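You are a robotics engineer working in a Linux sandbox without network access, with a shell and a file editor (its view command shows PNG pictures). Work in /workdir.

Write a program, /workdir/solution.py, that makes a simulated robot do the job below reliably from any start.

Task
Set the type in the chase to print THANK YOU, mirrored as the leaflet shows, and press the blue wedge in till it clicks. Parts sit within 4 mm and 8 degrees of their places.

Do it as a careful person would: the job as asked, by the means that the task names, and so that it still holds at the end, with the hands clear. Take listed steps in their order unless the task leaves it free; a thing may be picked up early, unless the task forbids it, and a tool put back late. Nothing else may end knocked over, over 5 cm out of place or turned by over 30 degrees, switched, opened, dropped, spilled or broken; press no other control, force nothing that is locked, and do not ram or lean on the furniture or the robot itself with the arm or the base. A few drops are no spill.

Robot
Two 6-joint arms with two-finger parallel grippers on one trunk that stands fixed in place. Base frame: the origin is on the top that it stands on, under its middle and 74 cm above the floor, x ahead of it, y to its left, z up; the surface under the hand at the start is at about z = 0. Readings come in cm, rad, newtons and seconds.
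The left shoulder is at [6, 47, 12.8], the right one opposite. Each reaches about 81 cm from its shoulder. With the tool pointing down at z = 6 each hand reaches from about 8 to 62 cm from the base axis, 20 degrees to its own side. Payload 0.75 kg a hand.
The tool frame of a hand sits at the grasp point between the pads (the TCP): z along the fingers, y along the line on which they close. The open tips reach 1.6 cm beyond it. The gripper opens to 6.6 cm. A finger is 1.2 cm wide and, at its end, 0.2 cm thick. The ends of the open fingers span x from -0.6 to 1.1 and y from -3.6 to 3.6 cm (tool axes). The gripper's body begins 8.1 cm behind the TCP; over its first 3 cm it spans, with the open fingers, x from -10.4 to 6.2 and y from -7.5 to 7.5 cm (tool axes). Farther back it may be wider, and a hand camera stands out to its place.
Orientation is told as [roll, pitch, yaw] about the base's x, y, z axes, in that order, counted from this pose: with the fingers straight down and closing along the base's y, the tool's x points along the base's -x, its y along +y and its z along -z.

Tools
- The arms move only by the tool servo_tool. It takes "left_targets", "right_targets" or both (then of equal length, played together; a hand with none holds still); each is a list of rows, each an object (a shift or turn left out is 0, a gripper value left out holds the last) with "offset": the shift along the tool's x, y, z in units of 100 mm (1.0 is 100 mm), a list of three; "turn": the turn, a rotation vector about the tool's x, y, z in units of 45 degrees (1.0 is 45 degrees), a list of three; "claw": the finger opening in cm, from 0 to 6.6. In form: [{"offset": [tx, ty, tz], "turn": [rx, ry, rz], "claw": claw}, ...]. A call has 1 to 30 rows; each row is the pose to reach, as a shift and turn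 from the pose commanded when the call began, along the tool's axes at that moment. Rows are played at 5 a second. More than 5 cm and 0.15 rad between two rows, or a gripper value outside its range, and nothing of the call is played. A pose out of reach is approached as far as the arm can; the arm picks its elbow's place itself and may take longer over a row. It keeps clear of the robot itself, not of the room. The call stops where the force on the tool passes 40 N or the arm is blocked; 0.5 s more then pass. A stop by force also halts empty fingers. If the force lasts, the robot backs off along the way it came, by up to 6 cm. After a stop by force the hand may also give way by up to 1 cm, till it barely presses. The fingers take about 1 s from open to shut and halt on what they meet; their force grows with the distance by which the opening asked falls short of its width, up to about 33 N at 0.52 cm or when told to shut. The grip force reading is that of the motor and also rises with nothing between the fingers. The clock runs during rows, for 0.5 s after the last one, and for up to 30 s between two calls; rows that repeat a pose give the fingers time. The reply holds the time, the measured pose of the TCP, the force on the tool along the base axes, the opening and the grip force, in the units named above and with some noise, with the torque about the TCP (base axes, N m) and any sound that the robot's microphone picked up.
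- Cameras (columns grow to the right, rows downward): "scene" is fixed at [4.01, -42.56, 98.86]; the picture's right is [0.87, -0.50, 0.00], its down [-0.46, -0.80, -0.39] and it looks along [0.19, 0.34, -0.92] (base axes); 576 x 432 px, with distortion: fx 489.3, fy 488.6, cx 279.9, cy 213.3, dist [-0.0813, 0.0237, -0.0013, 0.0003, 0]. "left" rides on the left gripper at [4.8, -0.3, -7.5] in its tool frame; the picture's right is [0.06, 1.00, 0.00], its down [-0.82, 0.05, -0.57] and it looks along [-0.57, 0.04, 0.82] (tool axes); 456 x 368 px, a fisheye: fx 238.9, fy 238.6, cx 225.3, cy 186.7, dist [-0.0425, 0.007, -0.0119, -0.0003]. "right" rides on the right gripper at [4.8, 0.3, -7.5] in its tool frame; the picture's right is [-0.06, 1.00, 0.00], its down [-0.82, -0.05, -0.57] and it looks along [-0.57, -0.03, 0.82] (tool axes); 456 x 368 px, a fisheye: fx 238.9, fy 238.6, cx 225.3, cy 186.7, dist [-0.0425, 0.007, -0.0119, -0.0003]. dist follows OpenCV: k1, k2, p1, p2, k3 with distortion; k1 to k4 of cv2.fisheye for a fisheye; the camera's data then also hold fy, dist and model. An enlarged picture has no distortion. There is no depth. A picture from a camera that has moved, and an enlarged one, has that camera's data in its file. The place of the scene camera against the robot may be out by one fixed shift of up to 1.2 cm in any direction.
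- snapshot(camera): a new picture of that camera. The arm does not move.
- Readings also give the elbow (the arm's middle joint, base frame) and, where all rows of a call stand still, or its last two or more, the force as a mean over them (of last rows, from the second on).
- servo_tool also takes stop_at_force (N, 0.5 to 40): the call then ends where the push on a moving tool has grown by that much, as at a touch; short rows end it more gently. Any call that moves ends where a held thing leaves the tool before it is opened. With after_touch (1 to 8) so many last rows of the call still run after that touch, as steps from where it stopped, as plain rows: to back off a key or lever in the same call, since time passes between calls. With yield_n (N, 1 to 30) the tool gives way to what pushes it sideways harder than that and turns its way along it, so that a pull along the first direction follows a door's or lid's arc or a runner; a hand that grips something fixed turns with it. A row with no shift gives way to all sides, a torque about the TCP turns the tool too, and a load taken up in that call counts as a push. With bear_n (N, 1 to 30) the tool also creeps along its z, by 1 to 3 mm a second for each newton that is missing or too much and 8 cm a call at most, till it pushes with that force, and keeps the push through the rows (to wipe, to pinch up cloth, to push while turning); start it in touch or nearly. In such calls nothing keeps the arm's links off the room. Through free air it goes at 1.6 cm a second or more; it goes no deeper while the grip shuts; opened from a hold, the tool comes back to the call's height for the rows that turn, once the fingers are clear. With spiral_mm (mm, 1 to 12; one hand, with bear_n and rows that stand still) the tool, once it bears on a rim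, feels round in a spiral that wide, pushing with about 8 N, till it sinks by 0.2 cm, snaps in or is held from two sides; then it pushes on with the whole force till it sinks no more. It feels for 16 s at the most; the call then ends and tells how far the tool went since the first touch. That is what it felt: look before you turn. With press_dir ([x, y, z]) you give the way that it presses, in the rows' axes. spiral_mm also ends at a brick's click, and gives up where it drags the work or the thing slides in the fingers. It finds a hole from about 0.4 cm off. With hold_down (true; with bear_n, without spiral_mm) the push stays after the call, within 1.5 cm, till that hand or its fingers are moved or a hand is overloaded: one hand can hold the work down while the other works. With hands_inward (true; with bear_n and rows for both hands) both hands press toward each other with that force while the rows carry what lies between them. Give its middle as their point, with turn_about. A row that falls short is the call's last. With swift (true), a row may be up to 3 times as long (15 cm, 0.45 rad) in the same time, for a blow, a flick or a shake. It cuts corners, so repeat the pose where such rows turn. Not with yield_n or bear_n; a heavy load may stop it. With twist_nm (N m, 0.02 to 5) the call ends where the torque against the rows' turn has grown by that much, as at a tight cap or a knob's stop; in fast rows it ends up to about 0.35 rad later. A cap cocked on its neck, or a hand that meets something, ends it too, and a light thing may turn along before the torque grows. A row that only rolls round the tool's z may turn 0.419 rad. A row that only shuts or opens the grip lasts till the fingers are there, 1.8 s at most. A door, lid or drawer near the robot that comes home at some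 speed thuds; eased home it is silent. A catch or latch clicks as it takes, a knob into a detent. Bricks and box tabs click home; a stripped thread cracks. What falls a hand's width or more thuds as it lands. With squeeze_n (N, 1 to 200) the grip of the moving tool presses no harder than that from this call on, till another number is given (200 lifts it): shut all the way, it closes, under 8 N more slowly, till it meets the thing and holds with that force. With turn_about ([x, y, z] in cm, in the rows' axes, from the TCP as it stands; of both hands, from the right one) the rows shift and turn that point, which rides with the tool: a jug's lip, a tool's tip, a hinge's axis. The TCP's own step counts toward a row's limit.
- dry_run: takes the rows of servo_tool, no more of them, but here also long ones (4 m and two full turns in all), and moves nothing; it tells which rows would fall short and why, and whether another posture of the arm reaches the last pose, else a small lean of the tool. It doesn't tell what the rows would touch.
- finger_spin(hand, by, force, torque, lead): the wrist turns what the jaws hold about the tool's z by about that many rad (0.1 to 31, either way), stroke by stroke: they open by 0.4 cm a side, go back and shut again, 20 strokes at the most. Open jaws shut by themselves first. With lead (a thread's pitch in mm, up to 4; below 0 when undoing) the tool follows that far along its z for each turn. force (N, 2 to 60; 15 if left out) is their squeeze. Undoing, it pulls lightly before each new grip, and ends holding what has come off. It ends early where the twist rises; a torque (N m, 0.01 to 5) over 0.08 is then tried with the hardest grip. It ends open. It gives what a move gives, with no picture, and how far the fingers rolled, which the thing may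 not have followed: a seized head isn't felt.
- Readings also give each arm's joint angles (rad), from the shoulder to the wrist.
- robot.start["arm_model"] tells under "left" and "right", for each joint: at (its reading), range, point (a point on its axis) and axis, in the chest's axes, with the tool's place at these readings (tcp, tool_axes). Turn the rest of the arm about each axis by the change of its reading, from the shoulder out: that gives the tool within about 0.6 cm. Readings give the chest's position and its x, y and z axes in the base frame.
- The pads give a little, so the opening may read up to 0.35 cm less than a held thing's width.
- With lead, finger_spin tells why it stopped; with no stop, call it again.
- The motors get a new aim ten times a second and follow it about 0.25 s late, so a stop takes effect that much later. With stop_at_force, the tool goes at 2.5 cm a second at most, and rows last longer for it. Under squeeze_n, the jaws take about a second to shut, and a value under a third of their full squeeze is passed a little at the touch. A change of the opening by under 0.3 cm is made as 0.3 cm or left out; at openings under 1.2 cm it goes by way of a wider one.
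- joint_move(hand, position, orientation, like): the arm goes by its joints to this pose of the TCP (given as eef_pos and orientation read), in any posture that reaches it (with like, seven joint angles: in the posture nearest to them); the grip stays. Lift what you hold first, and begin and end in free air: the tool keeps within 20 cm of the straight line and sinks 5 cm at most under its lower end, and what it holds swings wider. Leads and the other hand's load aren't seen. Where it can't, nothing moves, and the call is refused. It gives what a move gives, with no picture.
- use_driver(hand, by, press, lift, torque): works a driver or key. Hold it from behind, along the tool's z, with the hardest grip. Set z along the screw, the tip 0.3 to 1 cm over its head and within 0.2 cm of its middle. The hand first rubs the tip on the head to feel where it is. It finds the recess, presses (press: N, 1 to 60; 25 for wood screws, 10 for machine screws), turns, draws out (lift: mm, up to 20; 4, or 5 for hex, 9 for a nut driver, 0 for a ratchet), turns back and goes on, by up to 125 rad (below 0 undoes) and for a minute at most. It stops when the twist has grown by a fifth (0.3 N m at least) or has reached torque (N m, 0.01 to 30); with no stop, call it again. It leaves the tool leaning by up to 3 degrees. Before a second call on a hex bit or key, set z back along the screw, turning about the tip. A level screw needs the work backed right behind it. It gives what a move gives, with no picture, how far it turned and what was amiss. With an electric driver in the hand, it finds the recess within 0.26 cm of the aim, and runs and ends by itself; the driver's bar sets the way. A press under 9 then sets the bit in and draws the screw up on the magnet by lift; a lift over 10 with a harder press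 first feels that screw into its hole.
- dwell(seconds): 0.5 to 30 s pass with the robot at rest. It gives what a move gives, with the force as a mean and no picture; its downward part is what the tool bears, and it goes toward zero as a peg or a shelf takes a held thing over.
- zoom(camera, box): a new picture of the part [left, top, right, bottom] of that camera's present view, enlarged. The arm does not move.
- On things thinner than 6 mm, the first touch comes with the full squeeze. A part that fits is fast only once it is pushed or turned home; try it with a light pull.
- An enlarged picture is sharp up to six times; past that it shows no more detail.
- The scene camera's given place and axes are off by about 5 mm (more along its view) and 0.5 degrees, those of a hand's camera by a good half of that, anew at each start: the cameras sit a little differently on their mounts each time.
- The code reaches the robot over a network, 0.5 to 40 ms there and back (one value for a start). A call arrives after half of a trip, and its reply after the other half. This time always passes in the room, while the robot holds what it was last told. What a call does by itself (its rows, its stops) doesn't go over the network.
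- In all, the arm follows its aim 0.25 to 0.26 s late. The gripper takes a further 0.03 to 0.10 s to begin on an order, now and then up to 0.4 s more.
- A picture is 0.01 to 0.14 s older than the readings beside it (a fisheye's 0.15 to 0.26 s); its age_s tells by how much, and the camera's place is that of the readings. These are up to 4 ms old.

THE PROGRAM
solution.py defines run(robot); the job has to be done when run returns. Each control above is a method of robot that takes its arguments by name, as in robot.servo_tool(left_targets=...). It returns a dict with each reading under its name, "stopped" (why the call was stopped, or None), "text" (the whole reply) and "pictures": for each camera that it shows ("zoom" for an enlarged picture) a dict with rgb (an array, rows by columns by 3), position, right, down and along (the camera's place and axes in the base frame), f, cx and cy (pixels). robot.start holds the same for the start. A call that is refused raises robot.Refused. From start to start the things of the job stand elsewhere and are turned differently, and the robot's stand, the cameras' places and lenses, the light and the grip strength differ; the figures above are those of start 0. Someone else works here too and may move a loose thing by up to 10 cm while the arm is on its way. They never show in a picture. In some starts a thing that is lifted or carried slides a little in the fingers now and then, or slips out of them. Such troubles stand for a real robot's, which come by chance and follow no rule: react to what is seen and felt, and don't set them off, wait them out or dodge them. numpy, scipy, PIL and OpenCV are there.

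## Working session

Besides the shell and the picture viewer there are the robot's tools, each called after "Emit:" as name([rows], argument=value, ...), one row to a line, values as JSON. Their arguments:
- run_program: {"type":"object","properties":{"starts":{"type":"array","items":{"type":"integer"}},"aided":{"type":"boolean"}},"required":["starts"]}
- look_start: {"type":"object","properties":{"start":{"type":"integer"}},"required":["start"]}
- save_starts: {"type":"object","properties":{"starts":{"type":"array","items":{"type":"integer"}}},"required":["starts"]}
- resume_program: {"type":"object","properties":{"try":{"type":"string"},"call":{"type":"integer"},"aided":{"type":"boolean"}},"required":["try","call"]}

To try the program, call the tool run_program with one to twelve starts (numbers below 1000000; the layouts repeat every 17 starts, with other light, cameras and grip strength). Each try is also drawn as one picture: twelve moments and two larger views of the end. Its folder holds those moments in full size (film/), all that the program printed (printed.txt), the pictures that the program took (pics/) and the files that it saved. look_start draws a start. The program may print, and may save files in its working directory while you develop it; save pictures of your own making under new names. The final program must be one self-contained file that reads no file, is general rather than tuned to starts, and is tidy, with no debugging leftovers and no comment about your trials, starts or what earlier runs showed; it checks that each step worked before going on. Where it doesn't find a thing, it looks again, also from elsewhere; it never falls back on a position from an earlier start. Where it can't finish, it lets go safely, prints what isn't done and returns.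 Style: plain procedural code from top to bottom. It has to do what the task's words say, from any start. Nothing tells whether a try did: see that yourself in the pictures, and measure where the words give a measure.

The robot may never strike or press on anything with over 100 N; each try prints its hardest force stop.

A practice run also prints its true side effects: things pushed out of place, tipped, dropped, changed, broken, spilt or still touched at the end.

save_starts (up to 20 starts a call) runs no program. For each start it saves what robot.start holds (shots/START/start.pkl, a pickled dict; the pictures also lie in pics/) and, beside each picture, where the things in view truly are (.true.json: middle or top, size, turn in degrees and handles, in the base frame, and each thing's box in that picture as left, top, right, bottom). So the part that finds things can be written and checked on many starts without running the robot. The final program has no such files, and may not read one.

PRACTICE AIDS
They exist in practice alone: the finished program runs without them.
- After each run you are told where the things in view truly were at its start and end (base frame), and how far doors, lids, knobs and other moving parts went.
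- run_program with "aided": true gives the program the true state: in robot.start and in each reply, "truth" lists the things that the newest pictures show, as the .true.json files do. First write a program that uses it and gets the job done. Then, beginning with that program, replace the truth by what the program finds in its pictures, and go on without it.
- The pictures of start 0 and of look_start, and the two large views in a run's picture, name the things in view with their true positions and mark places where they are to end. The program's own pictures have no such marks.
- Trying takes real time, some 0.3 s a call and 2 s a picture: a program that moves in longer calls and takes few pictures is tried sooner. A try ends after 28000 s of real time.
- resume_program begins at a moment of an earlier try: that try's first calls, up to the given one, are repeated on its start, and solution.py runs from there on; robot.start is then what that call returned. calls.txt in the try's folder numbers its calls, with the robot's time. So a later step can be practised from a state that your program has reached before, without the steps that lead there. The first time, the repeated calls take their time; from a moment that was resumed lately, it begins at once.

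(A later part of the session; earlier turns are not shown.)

```bash
cd /workdir && cat src/h_work.py src/main.py src/dbg.py
```

```text
# ---------------------------------------------------------------- taking and leaving parts

GUARD = 25                                 # newtons at which a move toward something ends


def holding(arm):
    return arm.held is not None and abs(arm.opening - arm.hold.width + 0.1) < (0.9 if arm.held.kind == "blank" else 0.45)


def rise(job, arm, height=4.0):
    """Lift the hand straight up, or as nearly so as the arm reaches."""
    tool = tool_pose(arm)
    inward = arm.points[1] - tool[:3, 3]
    for draw in (0, 0.03, 0.1):
        goal = shift(*inward[:2] * draw, height) @ tool
        if posture(arm, goal, arm.q) is not None:
            return glide(job, arm, goal, step=0.8)
    return False


def pick(job, thing, take):
    """Take a part and lift it. False, with nothing touched, if the arm cannot get there."""
    arm, grip = take.arm, take.grip
    if not travel(job, arm, take.back, beyond=[take.q]):
        return False
    pic = take_picture(job, arm, window_on(arm, middle(thing), size_of(thing)))
    seen = match(thing.kind, thing.pose, [pic], [0.005, 0.005, 0.02, 0.15, 0.15, 0.02], others_than(job, thing))
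    say(job, "pick", thing.kind, arm.name, "tilt %.0f w%.1f" % (np.degrees(np.arccos(-tool_pose(arm)[2, 2])), grip.width), "e%.2f p%.2f i%.2f" % (seen.edge, seen.paint, seen.ink), difference(seen.pose, thing.pose)[3:])  # dbg
    if not borne_out(seen):
        lose(job, thing, middle(thing))
        raise Trouble("the part has been moved")
    thing.pose = seen.pose
    goal = thing.pose @ grip.tool
    glide(job, arm, goal @ shift(z=-3), hold=2, claw=grip.width + SLACK + 0.7 * (thing.kind == "blank"))
    if not glide(job, arm, goal, step=0.5, hold=1, stop_at_force=GUARD) or miss_of(arm, goal) > 0.5:
        raise Trouble("the fingers met something on their way to the part")
    miss = difference(inv(tool_pose(arm)) @ thing.pose, inv(grip.tool))
    set_claw(job, arm, 0, rows=4)
    arm.held, arm.hold, arm.grip = thing, grip, nudge(inv(grip.tool), miss * (0, 1, 0, 1, 0, 1))
    say(job, "   closed", arm.opening, "miss", miss * [57, 57, 57, 1, 1, 1])  # dbg
    if not (holding(arm) and rise(job, arm) and holding(arm)):
        raise Trouble("the part is not in the fingers")
    return True


def release(job, arm, slack):
    """Open the fingers a little, draw back and open them fully."""
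    thing, tool = arm.held, tool_pose(arm)
    thing.pose, arm.held = tool @ arm.grip, None
    set_claw(job, arm, min(OPEN, arm.opening + 0.1 + slack))
    if posture(arm, tool @ shift(z=-STANDOFF), arm.q) is None:
        rise(job, arm)
    else:
        glide(job, arm, tool @ shift(z=-STANDOFF), step=0.8)
    set_claw(job, arm, OPEN, rows=2)


def put_down(job, arm, up, drop=0.12):
    """Leave the held part on a free place of the mat with this axis up. False if there is none to be had."""
    thing, tried = arm.held, 0
    for put in puts(job, arm, thing, arm.hold, up, free_spots(job, thing)):
        goal = shift(z=drop) @ put.place @ inv(arm.grip)
        above = posture(arm, shift(z=4) @ goal, put.q)
        if above is not None and travel(job, arm, above, beyond=[put.q]):
            say(job, "put", thing.kind, "at", put.final[:2, 3], "tilt %.0f, left %.0f" % (np.degrees(np.arccos(-goal[2, 2])), np.degrees(norm(difference(put.place, put.final)[:3]))))  # dbg
            if not (holding(arm) and glide(job, arm, goal, step=0.6, hold=1, stop_at_force=GUARD)) or tool_pose(arm)[2, 3] > goal[2, 3] + 0.8:
                job.taken = np.vstack([job.taken, put.final[:3, 3]])
                raise Trouble("the part cannot be put down there")
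            release(job, arm, SLACK)
            thing.pose, thing.staged = put.final, True
            return True
        tried += 1
        if tried > 12:
            break
    return False


def move(job, thing):
    """Bring a part to the setting arm, standing it up if that can be done in one go."""
    for count, (take, up) in enumerate(moves(job, thing)):
        if pick(job, thing, take):
            if put_down(job, take.arm, up):
                return
            break
        if count > 8:
            break
    raise Trouble("no way to move the %s" % thing.kind)


def recover(job):
    """After trouble: hands empty and raised, and a part that got away marked for a search."""
    for arm in job.arms:
        if arm.held and not holding(arm):
            lose(job, arm.held, tool_pose(arm)[:3, 3])
            arm.held = None
            set_claw(job, arm, min(OPEN, arm.hold.width + 0.7))
        if tool_pose(arm)[2, 3] < 7:
            rise(job, arm, 9 - tool_pose(arm)[2, 3])
        if arm.held:
            ups = sorted(rests(arm.held, arm.hold), key=lambda rest: rest[1])
            if not any(put_down(job, arm, up, drop=0.4) for up, _, _ in ups):
                place = tool_pose(arm) @ arm.grip
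                glide(job, arm, shift(z=0.3) @ at_rest(job, arm.held.kind, place) @ inv(arm.grip), step=0.5, stop_at_force=15)
                release(job, arm, SLACK)
        if arm.opening < OPEN - 0.3:
            set_claw(job, arm, OPEN)


# ---------------------------------------------------------------- setting the type

ROWS = (("T", "H", "A", "N", "K"), ("bar",), ("heart", "Y", "O", "U", "heart"), ("wedge",))
HOVER = 3.5                                # a part's foot over the chase's floor before it goes in


def make_slots():
    """The parts' places in the chase, packed toward its far right corner, in the leaflet's order."""
    slots, top = [], POCKET[1] / 2
    for row, kinds in enumerate(ROWS):
        right = POCKET[0] / 2
        for kind in kinds:
            width, depth = 2 * SOLIDS[kind][0][1][:2]
            slots.append(SimpleNamespace(kind=kind, row=row, pose=shift(right - width / 2, top - depth / 2), thing=None))
            right -= width
        top -= depth
    return slots


def leeway(job, slot):
    """The gaps between a slot and what is set or the walls: to its right, to its left and beyond it."""
    half = SOLIDS[slot.kind][0][1]
    x, y = slot.pose[:2, 3]
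    right, left, beyond = POCKET[0] / 2 - x, POCKET[0] / 2 + x, POCKET[1] / 2 - y
    for other in job.slots:
        if other.thing:
            points = apply(inv(job.chase.pose @ slot.pose) @ other.thing.pose, SKINS[other.kind])
            if other.row < slot.row:
                beyond = points[np.abs(points[:, 0]) < half[0] + 0.6, 1].min(initial=beyond)
            elif other.row == slot.row and other.pose[0, 3] > x:
                right = min(right, points[:, 0].min())
            elif other.row == slot.row:
                left = min(left, -points[:, 0].max())
    return right - half[0], left - half[0], beyond - half[1]


def route(job, arm, slot, attempt):
    """The held part's way into its slot, as poses relative to the slot: on the way down, and then along the floor."""
    right, left, beyond = leeway(job, slot)
    push = 0.2 + 0.08 * attempt
    if slot.kind not in WIDTH:
        y, tilt = -0.15 if slot.kind == "wedge" else min(beyond, 0) - 0.95, turn(Y * 0.09)
        down = [shift(-0.5, y, HOVER + 0.5) @ tilt, shift(-0.5, y, 1.05) @ tilt, shift(push, y, 1.05) @ tilt,
                shift(push - 0.08, y, 0.55), shift(-0.03, y, 0.12)]
        return down, []
    tips = apply(inv(arm.grip), np.vstack(fingers(arm.opening)))[:, 2].min()
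    low = max(0.1, (WALL if slot.row == 0 else 1.6) + 0.2 - tips)
    if low > 0.8:
        raise Trouble("the block sits too deep in the fingers")
    x, y = min(right, 0) - 0.35, min(beyond, 0) - 0.35
    y = max(y, (y + 0.35 - POCKET[1] / 2 + LENGTH / 2 - slot.pose[1, 3]) / 2)
    if x + left > 0.3:
        return [shift(x, y, HOVER), shift(x, y, low)], [shift(x, 0.12, low), shift(push, -0.03, low)]
    level = WALL + 0.25 + 0.12 * (0, 1, -1)[attempt % 3]
    return [shift(x, y, HOVER), shift(x, y, level), shift(push, y, level), shift(push / 2, y, low)], [shift(0.05, 0.1, low)]


def check_grip(job, arm):
    """See how the part sits in the fingers now."""
    thing = arm.held
    spots = [1.5 * Z] if thing.kind in WIDTH else [Z - 3.5 * X, Z + 3.5 * X]
    pics = [take_picture(job, arm, window_on(arm, apply(tool_pose(arm) @ arm.grip, spot), 3.6)) for spot in spots]
    pics = [SimpleNamespace(**dict(vars(pic), pose=lens(arm))) for pic in pics]
    kept = match(thing.kind, arm.grip, pics, [0.005, 0.01, 0.005, 0.06, 0.03, 0.04])
    slid = match(thing.kind, arm.grip, pics, [0.01, 0.12, 0.01, 0.35, 0.04, 0.3])
    seen = kept if kept.score > slid.score - 0.04 else slid
    say(job, "   in hand", "kept" if seen is kept else "SLID", "%.2f/%.2f e%.2f p%.2f i%.2f" % (kept.score, slid.score, seen.edge, seen.paint, seen.ink), difference(seen.pose, arm.grip) * [57, 57, 57, 1, 1, 1])  # dbg
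    if not borne_out(seen) or lean(pose(DOWN) @ seen.pose) > 0.25:
        raise Trouble("the %s has slid in the fingers" % thing.kind)
    arm.grip = seen.pose
    say_truth(job, make_thing(thing.kind, tool_pose(arm) @ arm.grip))  # dbg


def lead_in(job, arm, slot, places, **options):
    """Move the held part through poses relative to its slot. Returns where it has got to."""
    origin = job.chase.pose @ slot.pose
    glide(job, arm, *[origin @ place @ inv(arm.grip) for place in places], step=0.3, hold=2, learn=False, **options)
    if not holding(arm):
        raise Trouble("the %s has left the fingers" % slot.kind)
    now = inv(origin) @ tool_pose(arm) @ arm.grip
    say(job, "   led to", places[-1][:3, 3], "now", now[:3, 3], np.degrees(rotvec(now[:3, :3])), "F", arm.force)  # dbg
    return now[:3, 3]


def press_home(job, arm, slot, clicks):
    """Press the wedge down harder and harder till it clicks."""
    for depth in np.arange(0.3, 1.6, 0.25):
        if job.clicks > clicks or arm.force[2] > 36:
            break
        lead_in(job, arm, slot, [shift(-0.08, -0.1, -depth)])
    lead_in(job, arm, slot, [shift(-0.08, -0.1, 0.05)])
    return job.clicks > clicks


def insert(job, arm, slot):
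    """Lower the held part into its slot, feeling its way along its neighbours, and leave it there."""
    thing, clicks = arm.held, job.clicks
    origin = job.chase.pose @ slot.pose
    start = origin @ route(job, arm, slot, 0)[0][0] @ inv(arm.grip)
    above = posture(arm, start)
    if above is None or not travel(job, arm, above):
        raise Trouble("the %s arm cannot get over the chase" % arm.name)
    for attempt in range(3):
        check_grip(job, arm)
        down, along = route(job, arm, slot, attempt)
        settle(job, arm, origin @ down[0] @ inv(arm.grip), within=0.15, tries=2)
        now = lead_in(job, arm, slot, down[1:], stop_at_force=GUARD)
        if now[2] < down[-1][2, 3] + 0.35:
            break
        lead_in(job, arm, slot, [shift(*now[:2], HOVER), down[0]])
    else:
        raise Trouble("the %s does not go into its place" % thing.kind)
    if along:
        lead_in(job, arm, slot, along)
    if thing.kind == "wedge" and not press_home(job, arm, slot, clicks):
        raise Trouble("the wedge does not click")
    release(job, arm, 0.7)
    thing.seated, slot.thing = True, thing


def review(job):
    """Look into the chase. A part that does not sit in its slot counts as loose again."""
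    centre = apply(job.chase.pose, 2 * Z)
    pics = [look(job, centre, 18, slant, 8.5, [job.setter]) for slant in ((0.3, 0.2), (-0.15, -0.25))]
    pics = [pic for pic in pics if pic]
    chase = match("chase", job.chase.pose, pics, [1e-4, 1e-4, 0.005, 0.1, 0.1, 0.005], others_than(job, job.chase))
    say(job, "review chase e%.2f" % chase.edge, difference(chase.pose, job.chase.pose)[2:] * [57, 1, 1, 1])  # dbg
    if chase.edge > 0.45:
        job.chase.pose = chase.pose
    notes = []  # dbg
    for slot in job.slots:
        if slot.thing:
            thing, origin = slot.thing, job.chase.pose @ slot.pose
            known = inv(origin) @ thing.pose
            guesses = [origin @ shift(*known[:2, 3]) @ turn(Z * heading(known))] + [origin] * bool(norm(known[:2, 3]) > 0.3)
            seen = max((match(thing.kind, guess, pics, [1e-4, 1e-4, 0.03, 0.15, 0.15, 0.02], others_than(job, thing))
                        for guess in guesses), key=lambda seen: seen.score)
            off = inv(origin) @ seen.pose
            free = slot.kind == "bar" and not any(other.thing for other in job.slots if other.row > slot.row)
            notes.append("%s(%.2f %.2f %.0f e%.0f p%.0f i%.0f)" % (slot.kind, *off[:2, 3], np.degrees(heading(off)), 100 * seen.edge, 100 * seen.paint, 100 * seen.ink))  # dbg
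            if borne_out(seen) and norm(off[:2, 3]) < (1.4 if free else 0.6) and abs(heading(off)) < 0.14:
                thing.pose = seen.pose
            else:
                thing.seated, slot.thing = False, None
                notes.append("UNSEATED")  # dbg
    say(job, "   ", " ".join(notes))  # dbg


def advance(job, slot):
    """One step toward filling a slot: set its part, or first bring it to where it can be set from."""
    thing = locate(job, slot.kind)
    if thing is None:
        return False
    options = setting_takes(job, thing, thing.pose) if thing.kind == slot.kind else []
    if any(pick(job, thing, take) for take in sorted(options, key=lambda take: take.cost)):
        insert(job, job.setter, slot)
        review(job)
    else:
        move(job, thing)
    return True


# ---------------------------------------------------------------- the job

def start_job(robot):
    job = SimpleNamespace(
        robot=robot, arms=[make_arm(robot.start, name) for name in ("left", "right")], slots=make_slots(),
        mat=make_thing("mat", shift()), leaflet=make_thing("leaflet", shift()), things=[], clues=[],
        clicks=0, daring=0.0, random=np.random.default_rng(0))
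    job.fixtures = [make_thing("trunk", shift())] + [make_thing("stand", shift(*arm.points[0, :2])) for arm in job.arms]
    job.robot = Counter(robot)  # dbg
    if 'truth' in robot.start:  # dbg
        job.truth = robot.start['truth']; job.true_mat = np.array([[t for t in job.truth if 'board' in t['name']] + [dict(centre=(0, 0))]][0][0]['centre'][:2])  # dbg
    for arm in job.arms:
        anchor(job, arm)
    return job


def try_recover(job):
    for _ in range(3):
        try:
            return recover(job)
        except (Trouble, job.robot.Refused) as trouble:
            print("while recovering:", trouble)


def set_type(job):
    """Fill the slots in their order. Each gets a number of steps, and less room is asked for after trouble."""
    steps = [0] * len(job.slots)
    while not all(slot.thing for slot in job.slots):
        index = next(i for i, slot in enumerate(job.slots) if not slot.thing)
        slot = job.slots[index]
        checkpoint(job, "%d_%d" % (index, steps[index]))  # dbg
        steps[index] += 1
        job.daring = 0.1 * np.clip(steps[index] - 3, 0, 4)
        if steps[index] > 12:
            raise Trouble("the %s cannot be set" % slot.kind)
        try:
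            found = advance(job, slot)
        except (Trouble, job.robot.Refused) as trouble:
            print("setting the %s: %s" % (slot.kind, trouble))
            say(job, "TROUBLE", trouble)  # dbg
            try_recover(job)
            continue
        if not found:
            raise Trouble("the %s is not to be found" % slot.kind)


def run(robot):
    job = restore(robot, RESUME) if RESUME else start_job(robot)  # dbg
    #final job = start_job(robot)
    try:
        if not RESUME:  # dbg
            first_look(job)
            say(job, "found", [(t.kind, np.round(middle(t)[:2]).tolist(), int(np.degrees(lean(t.pose)))) for t in job.things])  # dbg
        set_type(job)
    except (Trouble, job.robot.Refused) as trouble:
        print("stopping:", trouble)
        try_recover(job)
    except Exception:  # dbg
        import traceback; traceback.print_exc(file=DBG['log']); print('CRASH')  # dbg
    for arm in job.arms:
        try:
            park(job, arm)
        except (Trouble, job.robot.Refused) as trouble:
            print(trouble)
    missing = [slot.kind for slot in job.slots if not slot.thing]
    print("not set: " + ", ".join(missing) if missing else "THANK YOU is set and the wedge has clicked in")
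    dbg_dump(job)  # dbg


import pickle, time
DBG = dict(calls=[], pics=[], notes=[], t0=time.time(), log=open('log.txt', 'w'))
def dbg_reply(job, reply):
    job.clock = reply['clock']
    DBG['calls'].append({k: v for k, v in reply.items() if k not in ('pictures', 'text', 'truth')})
    if 'truth' in reply: job.truth = reply['truth']
    extra = [l for l in reply['text'].split('\n') if not l.startswith(('clock', 'left_', 'right_', 'chest', 'left joints', 'right joints', 'stops so'))]
    if extra: say(job, '  reply:', extra)
def say(job, *a):
    print('[%.0f|c%d|p%d]' % (getattr(job, 'clock', 0), len(DBG['calls']), len(DBG['pics'])), *[np.round(x, 2) if isinstance(x, (np.ndarray, float, np.floating)) else x for x in a], file=DBG['log'], flush=True)
def dbg_pic(job, arm, pic, raw):
    pic.index = len(DBG['pics'])
    DBG['pics'].append(dict(arm=arm.name if arm else None, opening=arm.opening if arm else None, pic=pic, lens=lens(arm) if arm else None,
        raw={k: v for k, v in raw.items() if k != 'rgb'}, png=cv2.imencode('.png', np.ascontiguousarray(raw['rgb']))[1], clock=getattr(job, 'clock', 0),
        mount=arm.mount.copy() if arm else None, held=getattr(arm, 'held', None) and (arm.held.kind, arm.grip.copy()), tag=getattr(job, 'tag', ''),
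        things=[(t.kind, t.pose.copy(), t.seated) for t in getattr(job, 'things', [])]))
def dbg_dump(job):
    DBG['log'].close(); DBG['log'] = None
    DBG['start'] = {k: v for k, v in job.robot.start.items() if k != 'pictures'}
    DBG['job'] = {k: v for k, v in vars(job).items() if k not in ('robot', 'pics', 'recent')}
    for p in DBG['pics']:
        pic = p.pop('pic')
        p['attrs'] = {k: v for k, v in vars(pic).items() if k not in ('shades', 'valid')}
        p['valid'] = cv2.imencode('.png', pic.valid)[1]
        rgb = cv2.imdecode(p['png'], 1)
        p['cast'] = (np.log(cv2.GaussianBlur(rgb.astype('f4'), (0, 0), 0.8) + 10) - pic.shades)[5, 5]
    pickle.dump(DBG, open('log.pkl', 'wb'))
    print('real time %.0f cpu %.0f' % (time.time() - DBG['t0'], time.process_time()))
np.set_printoptions(precision=2, suppress=True, linewidth=200)

class Counter:
    def __init__(self, robot, n=0): self.robot, self.n, self.start, self.Refused = robot, n, robot.start, robot.Refused
    def __getattr__(self, name):
        def call(**k):
            self.n += 1
            return getattr(self.robot, name)(**k)
        return call
def checkpoint(job, name):
    state = {k: v for k, v in vars(job).items() if k != 'robot'}
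    pickle.dump((job.robot.n, state), open('ck_%s.pkl' % name, 'wb'))
    say(job, 'CHECKPOINT', name, 'call', job.robot.n)
def restore(robot, path):
    n, state = pickle.load(open(path, 'rb'))
    return SimpleNamespace(robot=Counter(robot, n), **state)
def true_things(job):
    out = []
    m = job.true_mat
    for t in job.truth:
        n = t['name'].split()
        k = n[1].upper() if n[0] == 'letter' else {'heart': 'heart', 'walnut': 'bar', 'blue': 'wedge', 'steel': 'chase'}.get(n[0])
        if k: out.append(SimpleNamespace(kind=k, c=np.array(t['centre']) + np.r_[job.mat.pose[:2, 3] - m, 0], yaw=t['yaw'], tilt=t['tilt'], z=t['foot_top_z']))
    return out
def say_truth(job, thing):
    if not hasattr(job, 'true_mat'): return
    c = apply(thing.pose, (0, {'chase': -0.65}.get(thing.kind, 0), {'bar': .8, 'wedge': 1.6, 'chase': .45}.get(thing.kind, 1.15)))
    ts = [t for t in true_things(job) if t.kind == thing.kind]
    t = min(ts, key=lambda t: norm(t.c - c)) if ts else None
    say(job, '    est', thing.kind, c, 'yaw %.1f lean %.1f' % (np.degrees(heading(thing.pose)), np.degrees(lean(thing.pose))), *(['| true', t.c, t.yaw, t.tilt, t.z, 'err', c - t.c] if t else []))
```

```bash
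cd /workdir && cat src/c_pictures.py src/d_ways.py src/f_survey.py
```

```text
# ---------------------------------------------------------------- pictures

WIDE = [95, 0, 355, 200]                   # the part of a hand camera's view ahead of the fingers
MAT_TINT = np.array([-0.32, -0.135])       # tints are log(red / green) and log(blue / green)


def camera_pose(raw):
    axes = np.c_[raw["right"], raw["down"], raw["along"]]
    return pose(Rotation.from_matrix(axes).as_matrix(), raw["position"])


def make_picture(raw, place):
    shades = np.log(cv2.GaussianBlur(raw["rgb"].astype("f4"), (0, 0), 0.8) + 10)
    valid = np.zeros(shades.shape[:2], "u1")
    valid[2:-2, 2:-2] = 1
    return SimpleNamespace(pose=place, f=raw["f"], centre=np.array([raw["cx"], raw["cy"]]), shades=shades, valid=valid)


def tint(shades):
    return shades[..., ::2] - shades[..., 1:2]


def is_green(shades):
    colour = tint(shades)
    return (colour[..., 0] < -0.15) & (colour[..., 1] < 0.05)


def project(pic, points):
    local = (points - pic.pose[:3, 3]) @ pic.pose[:3, :3]
    return local[..., :2] / np.maximum(local[..., 2:], 1e-3) * pic.f + pic.centre


def rays(pic, pixels):
    flat = (pixels - pic.centre) / pic.f
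    return np.concatenate([flat, np.ones_like(flat[..., :1])], axis=-1)


def sample(image, pixels):
    flat = np.ascontiguousarray(pixels, "f4").reshape(-1, 2)
    rows = np.zeros((len(flat) // 500 + 1, 500, 2), "f4")
    rows.reshape(-1, 2)[:len(flat)] = flat
    values = cv2.remap(image, rows, None, cv2.INTER_LINEAR).reshape((-1,) + image.shape[2:])
    return values[:len(flat)].reshape(pixels.shape[:-1] + image.shape[2:])


def lattice(centre, half, pitch, level):
    """Level points round a centre, x down the rows and y along them."""
    xs, ys = [np.arange(-int(size / pitch), int(size / pitch) + 1) * pitch for size in half]
    return np.stack(np.broadcast_arrays(centre[0] + xs[:, None], centre[1] + ys, level), axis=-1)


def from_above(pic, points):
    pixels = project(pic, points)
    return sample(pic.shades, pixels), sample(pic.valid, pixels) > 0


def grid_marks(pic):
    """Pixels on the mat's lines, and the lines' directions there."""
    green = is_green(cv2.GaussianBlur(pic.shades, (0, 0), 1.3)).astype("u1")
    green = cv2.erode(cv2.morphologyEx(green, cv2.MORPH_CLOSE, np.ones((3, 3))) * pic.valid, np.ones((9, 9)))
    gy, gx = np.gradient(cv2.GaussianBlur(pic.shades.mean(axis=2), (0, 0), 1.1))
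    (gxy, gxx), gyy = np.gradient(gx), np.gradient(gy, axis=0)
    ridge = np.hypot((gxx - gyy) / 2, gxy) - (gxx + gyy) / 2
    angle = np.arctan2(-2 * gxy, gyy - gxx) / 2
    across = np.dstack([np.cos(angle), np.sin(angle)])
    step = (gx * across[..., 0] + gy * across[..., 1]) / np.maximum(ridge, 1e-9)
    rows, columns = np.nonzero((green > 0) & (np.abs(step) < 0.55) & (ridge > 0))
    best = np.argsort(-ridge[rows, columns])[:int(0.5 * green.sum() * pic.pose[2, 3] / pic.f)]
    rows, columns = rows[best], columns[best]
    across = across[rows, columns]
    return np.c_[columns, rows] + step[rows, columns, None] * across, across[:, ::-1] * (-1, 1)


def fix_on_grid(pic, origin, rough):
    """The camera's pose from the mat's grid, or None. A rough pose is searched round first."""
    def hits(place, sights):
        along = sights @ place[:3, :3].T
        return place[:2, 3] - origin + along[:, :2] * (MAT_TOP - place[2, 3]) / along[:, 2:]

    pixels, directions = grid_marks(pic)
    place, height = pic.pose, pic.pose[2, 3] - MAT_TOP
    sights = rays(pic, pixels)
    run = np.abs(hits(place, rays(pic, pixels + directions)) - hits(place, sights))
    down = -sights @ place[2, :3] / norm(sights, axis=1)
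    keep = (down > 0.55) & (run.min(axis=1) < 0.45 * run.max(axis=1))
    sights, down, axis = sights[keep], down[keep], run[keep].argmin(axis=1)
    if min(axis.sum(), len(axis) - axis.sum()) < 120:
        return None
    if rough:
        some = slice(0, None, len(axis) // 500 + 1)
        turns = np.array(list(product(np.arange(-0.12, 0.121, 0.02), repeat=3)))
        along = (sights[some] @ (Rotation.from_rotvec(turns).as_matrix() @ place[:3, :3]).transpose(0, 2, 1))
        phase = (-np.where(axis[some], along[..., 1], along[..., 0]) / along[..., 2] * 2 * np.pi / GRID).astype("f4")
        lifts = np.arange(-2.1, 2.11, 0.3, dtype="f4")
        groups = np.eye(2, dtype="f4")[axis[some]]
        waves = np.array([np.cos(phase * up) @ groups + 1j * (np.sin(phase * up) @ groups)
                          for up in lifts + np.float32(height)])
        i, k = np.unravel_index(np.abs(waves).sum(axis=2).argmax(), waves.shape[:2])
        slide = wrap(origin - place[:2, 3] - np.angle(waves[i, k]) * GRID / (2 * np.pi), GRID)
        place = nudge(place, np.r_[turns[k], slide, lifts[i]])
    index = np.arange(len(axis)), axis
    for tolerance in (0.5, 0.35, 0.2, 0.15, 0.1, 0.08, 0.06, 0.06):
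        now = hits(place, sights)[index]
        slopes = np.stack([(hits(nudge(place, 1e-5 * unit), sights)[index] - now) / 1e-5 for unit in np.eye(6)], axis=1)
        miss = wrap(now, GRID)
        weight = np.clip(1 - (miss * down / tolerance) ** 2, 0, 1) ** 2 * down ** 2
        normal = slopes.T @ (slopes * weight[:, None]) + 1e-6 * np.eye(6)
        place = nudge(place, -np.linalg.solve(normal, slopes.T @ (weight * miss)))
    doubt = 0.02 * np.sqrt(np.diag(inv(normal))[:3].sum())
    pic.grid = (np.mean(np.abs(miss) < 0.06), doubt, len(miss))  # dbg
    return place if np.mean(np.abs(miss) < 0.06) > 0.6 and doubt < 0.002 else None


def take_picture(job, arm, window=WIDE):
    """A picture from an arm's camera, placed by the arm and, where it shows enough, by the grid."""
    reply = job.robot.zoom(camera=arm.name, box=window)
    raw = reply["pictures"]["zoom"]
    if 'truth' in reply: job.truth = reply['truth']  # dbg
    q = solve_joints(arm, camera_pose(raw) @ inv(arm.mount), arm.q)
    pic = make_picture(raw, tool_pose(arm, q) @ lens(arm))
    pic.shades[..., ::2] -= arm.cast.astype("f4")
    pic.q = q
    for finger in fingers(arm.opening - 0.2) + fingers(arm.opening + 0.3):
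        outline = project(pic, apply(pic.pose @ inv(lens(arm)), finger[finger[:, 2] > -4] + 0.1 * Z))
        cv2.fillConvexPoly(pic.valid, cv2.convexHull(np.clip(outline, -5e3, 5e3).astype("i4")), 0)
    seen = fix_on_grid(pic, job.mat.pose[:2, 3], rough=not arm.calibrated)
    pic.seen = seen  # dbg
    dbg_pic(job, arm, pic, raw)  # dbg
    if seen is not None:
        arm.fixes.append((q, seen))
        if arm.calibrated:
            calibrate(arm)
            pic.pose = tool_pose(arm, q) @ lens(arm)
    return pic


# ---------------------------------------------------------------- ways through the room

def obstacles(job, *ignored):
    return solids_of([thing for thing in job.fixtures + job.things if all(thing is not other for other in ignored)])


def room(points, tool, solids):
    """The least distance of these points of the tool from the boxes and the table."""
    points = apply(tool, points)
    return min(gaps(points, solids).min(), points[:, 2].min())


def free_room(arm, tool, solids):
    ends = fingers(arm.opening)
    if arm.held:
        ends += [apply(arm.grip, skin(solid, 1.5)) for solid in SOLIDS[arm.held.kind]]
    return room(np.vstack(ends + [HAND]), tool, solids)


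def plan_way(job, arm, goal):
    """Postures that lead to the posture goal clear of everything, or None."""
    solids = obstacles(job, arm.held)
    ends = tool_pose(arm), tool_pose(arm, goal)
    margin = min([1.2] + [free_room(arm, end, solids) - 0.1 for end in ends])
    for rise, draw in ((0, 0), (3, 0), (6, 0.3), (10, 0.8)):
        stops = [arm.q, arm.q, goal, goal]
        for i, end in enumerate(ends if rise else ()):
            inward = draw * (job.mat.pose[0, 3] - end[0, 3])
            stops[i + 1] = posture(arm, shift(inward, 0, rise) @ end, stops[i + 1])
        if all(stop is not None for stop in stops):
            path = [q for a, b in zip(stops, stops[1:]) if a is not b for q in sweep(a, b, 1.4 if arm.held else 1)]
            if all(free_room(arm, tool_pose(arm, q), solids) > margin for q in path):
                return path
    return None


def allowed(job, arm, path):
    """Whether the robot itself lets the arm run through these postures."""
    rows = rows_for(arm, path[::-1][::len(path) // 28 + 1][::-1])
    text = job.robot.dry_run(**{arm.name + "_targets": rows})["text"]
    if "fall short" in text: say(job, "dry run", text[text.find("("):][:100])  # dbg
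    return "fall short" not in text


def park(job, arm):
    if not arm.parked:
        aside = arm.points[1] * (1, 1, 0) + (20, 7 * np.sign(arm.points[1, 1]), 24)
        path = plan_way(job, arm, posture(arm, pose(DOWN, aside)))
        if path is None or not follow(job, arm, path):
            raise Trouble("the %s arm cannot get out of the way" % arm.name)
        arm.parked = True


def travel(job, arm, goal, beyond=()):
    """Go to a posture, the other arm standing aside. False if it, or those beyond it, cannot be had."""
    for other in job.arms:
        if other is not arm:
            park(job, other)
    path = plan_way(job, arm, goal)
    if path is None or not allowed(job, arm, path + list(beyond)):
        return False
    arm.parked = False
    if not follow(job, arm, path, hold=1):
        raise Trouble("the %s arm was stopped on its way" % arm.name)
    return True


def effort(arm, q):
    return np.abs((q - arm.q) * [1.6, 1.4, 1.2, 1, 1, 0.6]).max() + 2 * arm.parked


def window_on(arm, point, radius):
    """The part of the fisheye picture that shows a ball round a point."""
    local = apply(inv(tool_pose(arm) @ lens(arm)), point)
    off_axis = np.arctan2(norm(local[:2]), local[2])
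    half = min(110, 240 * radius / norm(local))
    centre = np.clip((226, 186) + 236 * off_axis * local[:2] / norm(local[:2]), half, (456 - half, 368 - half))
    return np.round(np.r_[centre - half, centre + half]).astype(int).tolist()


def look(job, target, distance, slant=(0, 0), radius=None, arms=None, spin=None):
    """Aim a hand camera down at a point, its sight slanted so much along x and y, and take a picture."""
    solids = obstacles(job)
    for stretch in (0, 0.25, 0.5, 0.8):
        options = []
        for arm, yaw, ahead in product(arms or job.arms, np.arange(12) * np.pi / 6, (0.03, 0.3) if radius else (0.03,)):
            outward = target[:2] - arm.points[1, :2]
            sight = np.r_[slant + stretch * outward / norm(outward) * np.sign(norm(outward) - 30), -1]
            sight /= norm(sight)
            rotation = rot(Z * yaw) @ DOWN
            own = rotation @ (-np.sin(ahead), 0, np.cos(ahead))
            rotation = rot(np.cross(own, sight) / np.sinc(np.arccos(min(1, own @ sight)) / np.pi)) @ rotation
            tool = pose(rotation, target - distance * sight - rotation @ arm.mount[:3, 3])
            q = posture(arm, tool)
            if q is not None and free_room(arm, tool, solids) > (1.5 if arm.calibrated else 3):
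                wish = 0 if spin is None else 3 * abs(wrap(yaw - spin))
                options.append((effort(arm, q) + wish + 2 * np.arccos(min(1, -rotation[2, 2])), arm, q))
        for _, arm, q in sorted(options, key=lambda option: option[0])[:4]:
            if travel(job, arm, q):
                return take_picture(job, arm, window_on(arm, target, radius) if radius else WIDE)
    say(job, "no view of", target, slant)  # dbg
    return None


# ---------------------------------------------------------------- the first look round

def mat_fit(pics, centre, reach, pitch):
    """The place near centre, in steps of pitch, at which the mat's outline fits the green best."""
    points = lattice(centre, MAT_SIZE / 2 + reach, 0.5, MAT_TOP)
    votes = np.zeros(points.shape[:2], "f4")
    for pic in pics:
        shades, valid = from_above(pic, points)
        votes += valid * (is_green(shades) - 1.0 * (tint(shades)[..., 0] > 0.07))
    outline = np.ones((2 * MAT_SIZE + 1).astype(int), "f4")
    fits = cv2.matchTemplate(np.clip(votes, -1, 1), outline, cv2.TM_CCORR)[::int(2 * pitch), ::int(2 * pitch)]
    return centre - reach + pitch * np.array(np.unravel_index(fits.argmax(), fits.shape))


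def scene_picture(job):
    height, width = job.robot.start["pictures"]["scene"]["rgb"].shape[:2]
    raw = job.robot.zoom(camera="scene", box=[0, 0, width, height])["pictures"]["zoom"]
    pic = make_picture(raw, camera_pose(raw))
    dbg_pic(job, None, pic, raw)  # dbg
    return pic


def place_mat(job, centre):
    """Put the mat there, and the leaflet as near behind it as it can stand until it has been seen."""
    job.mat.pose = shift(*centre)
    job.leaflet.pose = job.mat.pose @ shift(MAT_SIZE[0] / 2 + 2) @ turn(-Z * np.pi / 2) @ turn(-X * LEAFLET_LEAN)


def find_mat(job):
    """The mat's rough place, from the scene camera with the arms in two different places."""
    pics = [scene_picture(job)]
    for arm in job.arms:
        park(job, arm)
    pics.append(scene_picture(job))
    place_mat(job, mat_fit(pics, np.array([32.0, 0.0]), np.array([22, 40]), 0.5))
    job.fixtures += [job.mat, job.leaflet]


def learn_arm(job, arm):
    """Look at the mat from many sides and work out the arm's errors and its camera's colour cast."""
    centre, side = job.mat.pose[:2, 3], np.sign(arm.points[1, 1])
    end = centre[1] + side * (MAT_SIZE[1] / 2 - 7)
    inner = side * min(side * end - 4, max(side * centre[1], abs(arm.points[1, 1]) - 46))
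    pics = []
    for i in range(20):
        if i >= 9 and len(arm.fixes) >= 8:
            break
        target = np.array([centre[0] + 5 * np.cos(2.1 * i) - 1, inner + (end - inner) * (i % 9) / 8, MAT_TOP])
        slant = (0.1, 0.6, 0.35)[i % 3] * np.array([np.cos(2.4 * i), np.sin(2.4 * i)])
        pics.append(look(job, target, (22, 25, 27)[i % 3], slant, arms=[arm], spin=1.1 * i - 2))
    pics = [pic for pic in pics if pic]
    if len(arm.fixes) < 5:
        raise Trouble("the %s camera does not make out the mat" % arm.name)
    calibrate(arm, whole=True)
    arm.cast = np.median(np.vstack([tint(pic.shades)[is_green(pic.shades)] for pic in pics]), axis=0) - MAT_TINT
    for pic in pics:
        pic.shades[..., ::2] -= arm.cast.astype("f4")
        pic.pose = tool_pose(arm, pic.q) @ lens(arm)
    seen = mat_fit(pics, centre, np.array([8, 8]), GRID)
    if not any(other.calibrated for other in job.arms):
        place_mat(job, seen - arm.errors[15:])
    offset = job.mat.pose[:2, 3] - seen
    arm.errors[15:] += offset
    arm.fixes = [(q, shift(*offset) @ place) for q, place in arm.fixes]
    for pic in pics:
        pic.pose = shift(*offset) @ pic.pose
    arm.calibrated = True
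    say(job, arm.name, len(arm.fixes), "of", len(pics), "errors", arm.errors[:12] * 57.3, arm.errors[12:], "cast", arm.cast, "offset", offset)  # dbg
    return pics


def survey(job, slant=(0, 0)):
    """Pictures from above of the mat and the table round it."""
    pics = []
    for arm in job.arms:
        if not arm.calibrated:
            pics += learn_arm(job, arm)
        spots = lattice(job.mat.pose[:2, 3], (15, 33), 1, 2)[1::14, 1::16]
        spots[:, 1::2] = spots[::-1, 1::2]
        spots = spots.transpose(1, 0, 2).reshape(-1, 3)
        side = np.sign(arm.points[1, 1])
        for spot in spots[::int(side)]:
            if (spot[1] > 0) == (side > 0):
                pics.append(look(job, spot, 23, slant, arms=[arm], spin=np.pi * (spot[0] > job.mat.pose[0, 3] + 5)))
    return [pic for pic in pics if pic]


def first_look(job):
    """Find the mat, the leaflet, the chase, the parts and the free places on the mat."""
    find_mat(job)
    pics = survey(job)
    find_leaflet(job, pics)
    job.chase = find_chase(job, pics)
    if job.chase is None:
        pics += survey(job, (0.3, 0.2))
        job.chase = find_chase(job, pics)
    if job.chase is None:
        raise Trouble("the chase is not to be seen")
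    job.things.append(job.chase)
    job.setter = min(job.arms, key=lambda arm: norm(arm.points[1, :2] - job.chase.pose[:2, 3]))
    find_parts(job, pics, job.mat.pose[:2, 3], FIELD)
    points = lattice(job.mat.pose[:2, 3], MAT_SIZE / 2 + 1, 0.5, MAT_TOP)
    green = cv2.blur(mosaic(pics, points, lambda shades, valid: is_green(shades)), (2, 2))
    job.taken = points[(green < 0.45) | (ground(job, points.reshape(-1, 3)).reshape(green.shape) < 0.1)]


# ---------------------------------------------------------------- keeping track of the parts

FIELD = (26, 44)                           # how far from the mat's middle parts are looked for


def others_than(job, thing):
    return [other for other in job.things if other is not thing]


def loose(job, *kinds):
    return [thing for thing in job.things if thing.kind in kinds and not thing.seated]


def size_of(thing):
    """The radius that a close picture of a part has to take in."""
    return 3.8 if thing.kind in WIDTH else 7.5


def lose(job, thing, spot):
    """Strike a part off the list, to be searched for round a point."""
    say(job, "LOST", thing.kind, spot)  # dbg
    job.things = others_than(job, thing)
    job.clues.append(spot)


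def search(job):
    """Look for lost parts where they were last known, or with no such clue all over."""
    if job.clues:
        centre, half = job.clues.pop()[:2], (13, 13)
        pics = [look(job, np.r_[centre + 5 * side, 2], 22, -0.15 * side) for side in np.array([(1, 1), (1, -1), (-1, -1), (-1, 1)])]
    else:
        centre, half = job.mat.pose[:2, 3], FIELD
        pics = survey(job, job.random.uniform(-0.3, 0.3, 2))
    pics = [pic for pic in pics if pic]
    for thing in loose(job, *WIDTH, "bar", "wedge"):
        views = views_of(pics, middle(thing), 3)
        if len(views) > 1 and (np.abs(middle(thing)[:2] - centre) < half).all():
            if not borne_out(match(thing.kind, thing.pose, views, [0.02] * 3 + [0.15] * 3, others_than(job, thing))):
                job.things = others_than(job, thing)
    find_parts(job, pics, centre, half)
    say(job, "searched:", [(t.kind, np.round(middle(t)[:2]).tolist()) for t in job.things if not t.seated])  # dbg


def inspect(job, thing):
    """Look at a part closely, from more sides till its letter shows, and correct its kind and pose."""
    spot, others = middle(thing), others_than(job, thing)
    if thing.kind in WIDTH and abs(thing.pose[2, 2]) < 0.7:
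        face = thing.pose[:2, 2] / norm(thing.pose[:2, 2])
        beside = face[::-1] * (1, -1)
        slants = [-0.8 * face, 0.8 * face if thing.kind == "blank" else 0.4 * beside, 0.8 * beside, -0.8 * beside]
    else:
        diagonal = thing.pose[:2, :2] @ (0.2, 0.3)
        slants = [diagonal, -diagonal] + [0.8 * side for side in np.array([(1, 0), (0, 1), (-1, 0), (0, -1)])]
    pics, found = [], None
    for count, slant in enumerate(slants, 1):
        pics += filter(None, [look(job, spot, 11 + size_of(thing), slant, size_of(thing))])
        if len(pics) < 2 and count < len(slants):
            continue
        if thing.kind in WIDTH:
            found = block_near(job, spot, pics, others)
        else:
            found = stick_near(job, thing.kind, spot, np.arctan2(thing.pose[1, 0], thing.pose[0, 0]), pics, others)
        if found is None or found.kind != "blank":
            break
    if found is None or overlap(found, [other for other in others if other is not job.chase]):
        lose(job, thing, spot)
        return False
    say(job, "inspected", thing.kind, "->", found.kind, "e%.2f p%.2f i%.2f f%.1f" % (found.edge, found.paint, found.ink, found.facing))  # dbg
    thing.kind, thing.pose = found.kind, found.pose
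    say_truth(job, thing)  # dbg
    return True


def locate(job, kind):
    """A loose part of this kind, or else a block that keeps its letter hidden, just seen from close by."""
    searches, blanks = 0, []
    for _ in range(20):
        known = loose(job, kind)
        unknown = [thing for thing in loose(job, "blank") if kind in KINDS and all(thing is not other for other in blanks)]
        if known or (unknown and not job.clues):
            thing = min(known or unknown, key=lambda thing: 20 * lean(thing.pose) + norm(middle(thing) - job.setter.points[1]))
            if inspect(job, thing):
                if thing.kind == kind:
                    return thing
                blanks += [thing] * (thing.kind == "blank")
        elif blanks and not job.clues:
            return blanks[0]
        elif searches < 2:
            searches += not job.clues
            search(job)
        else:
            break
    return None
```

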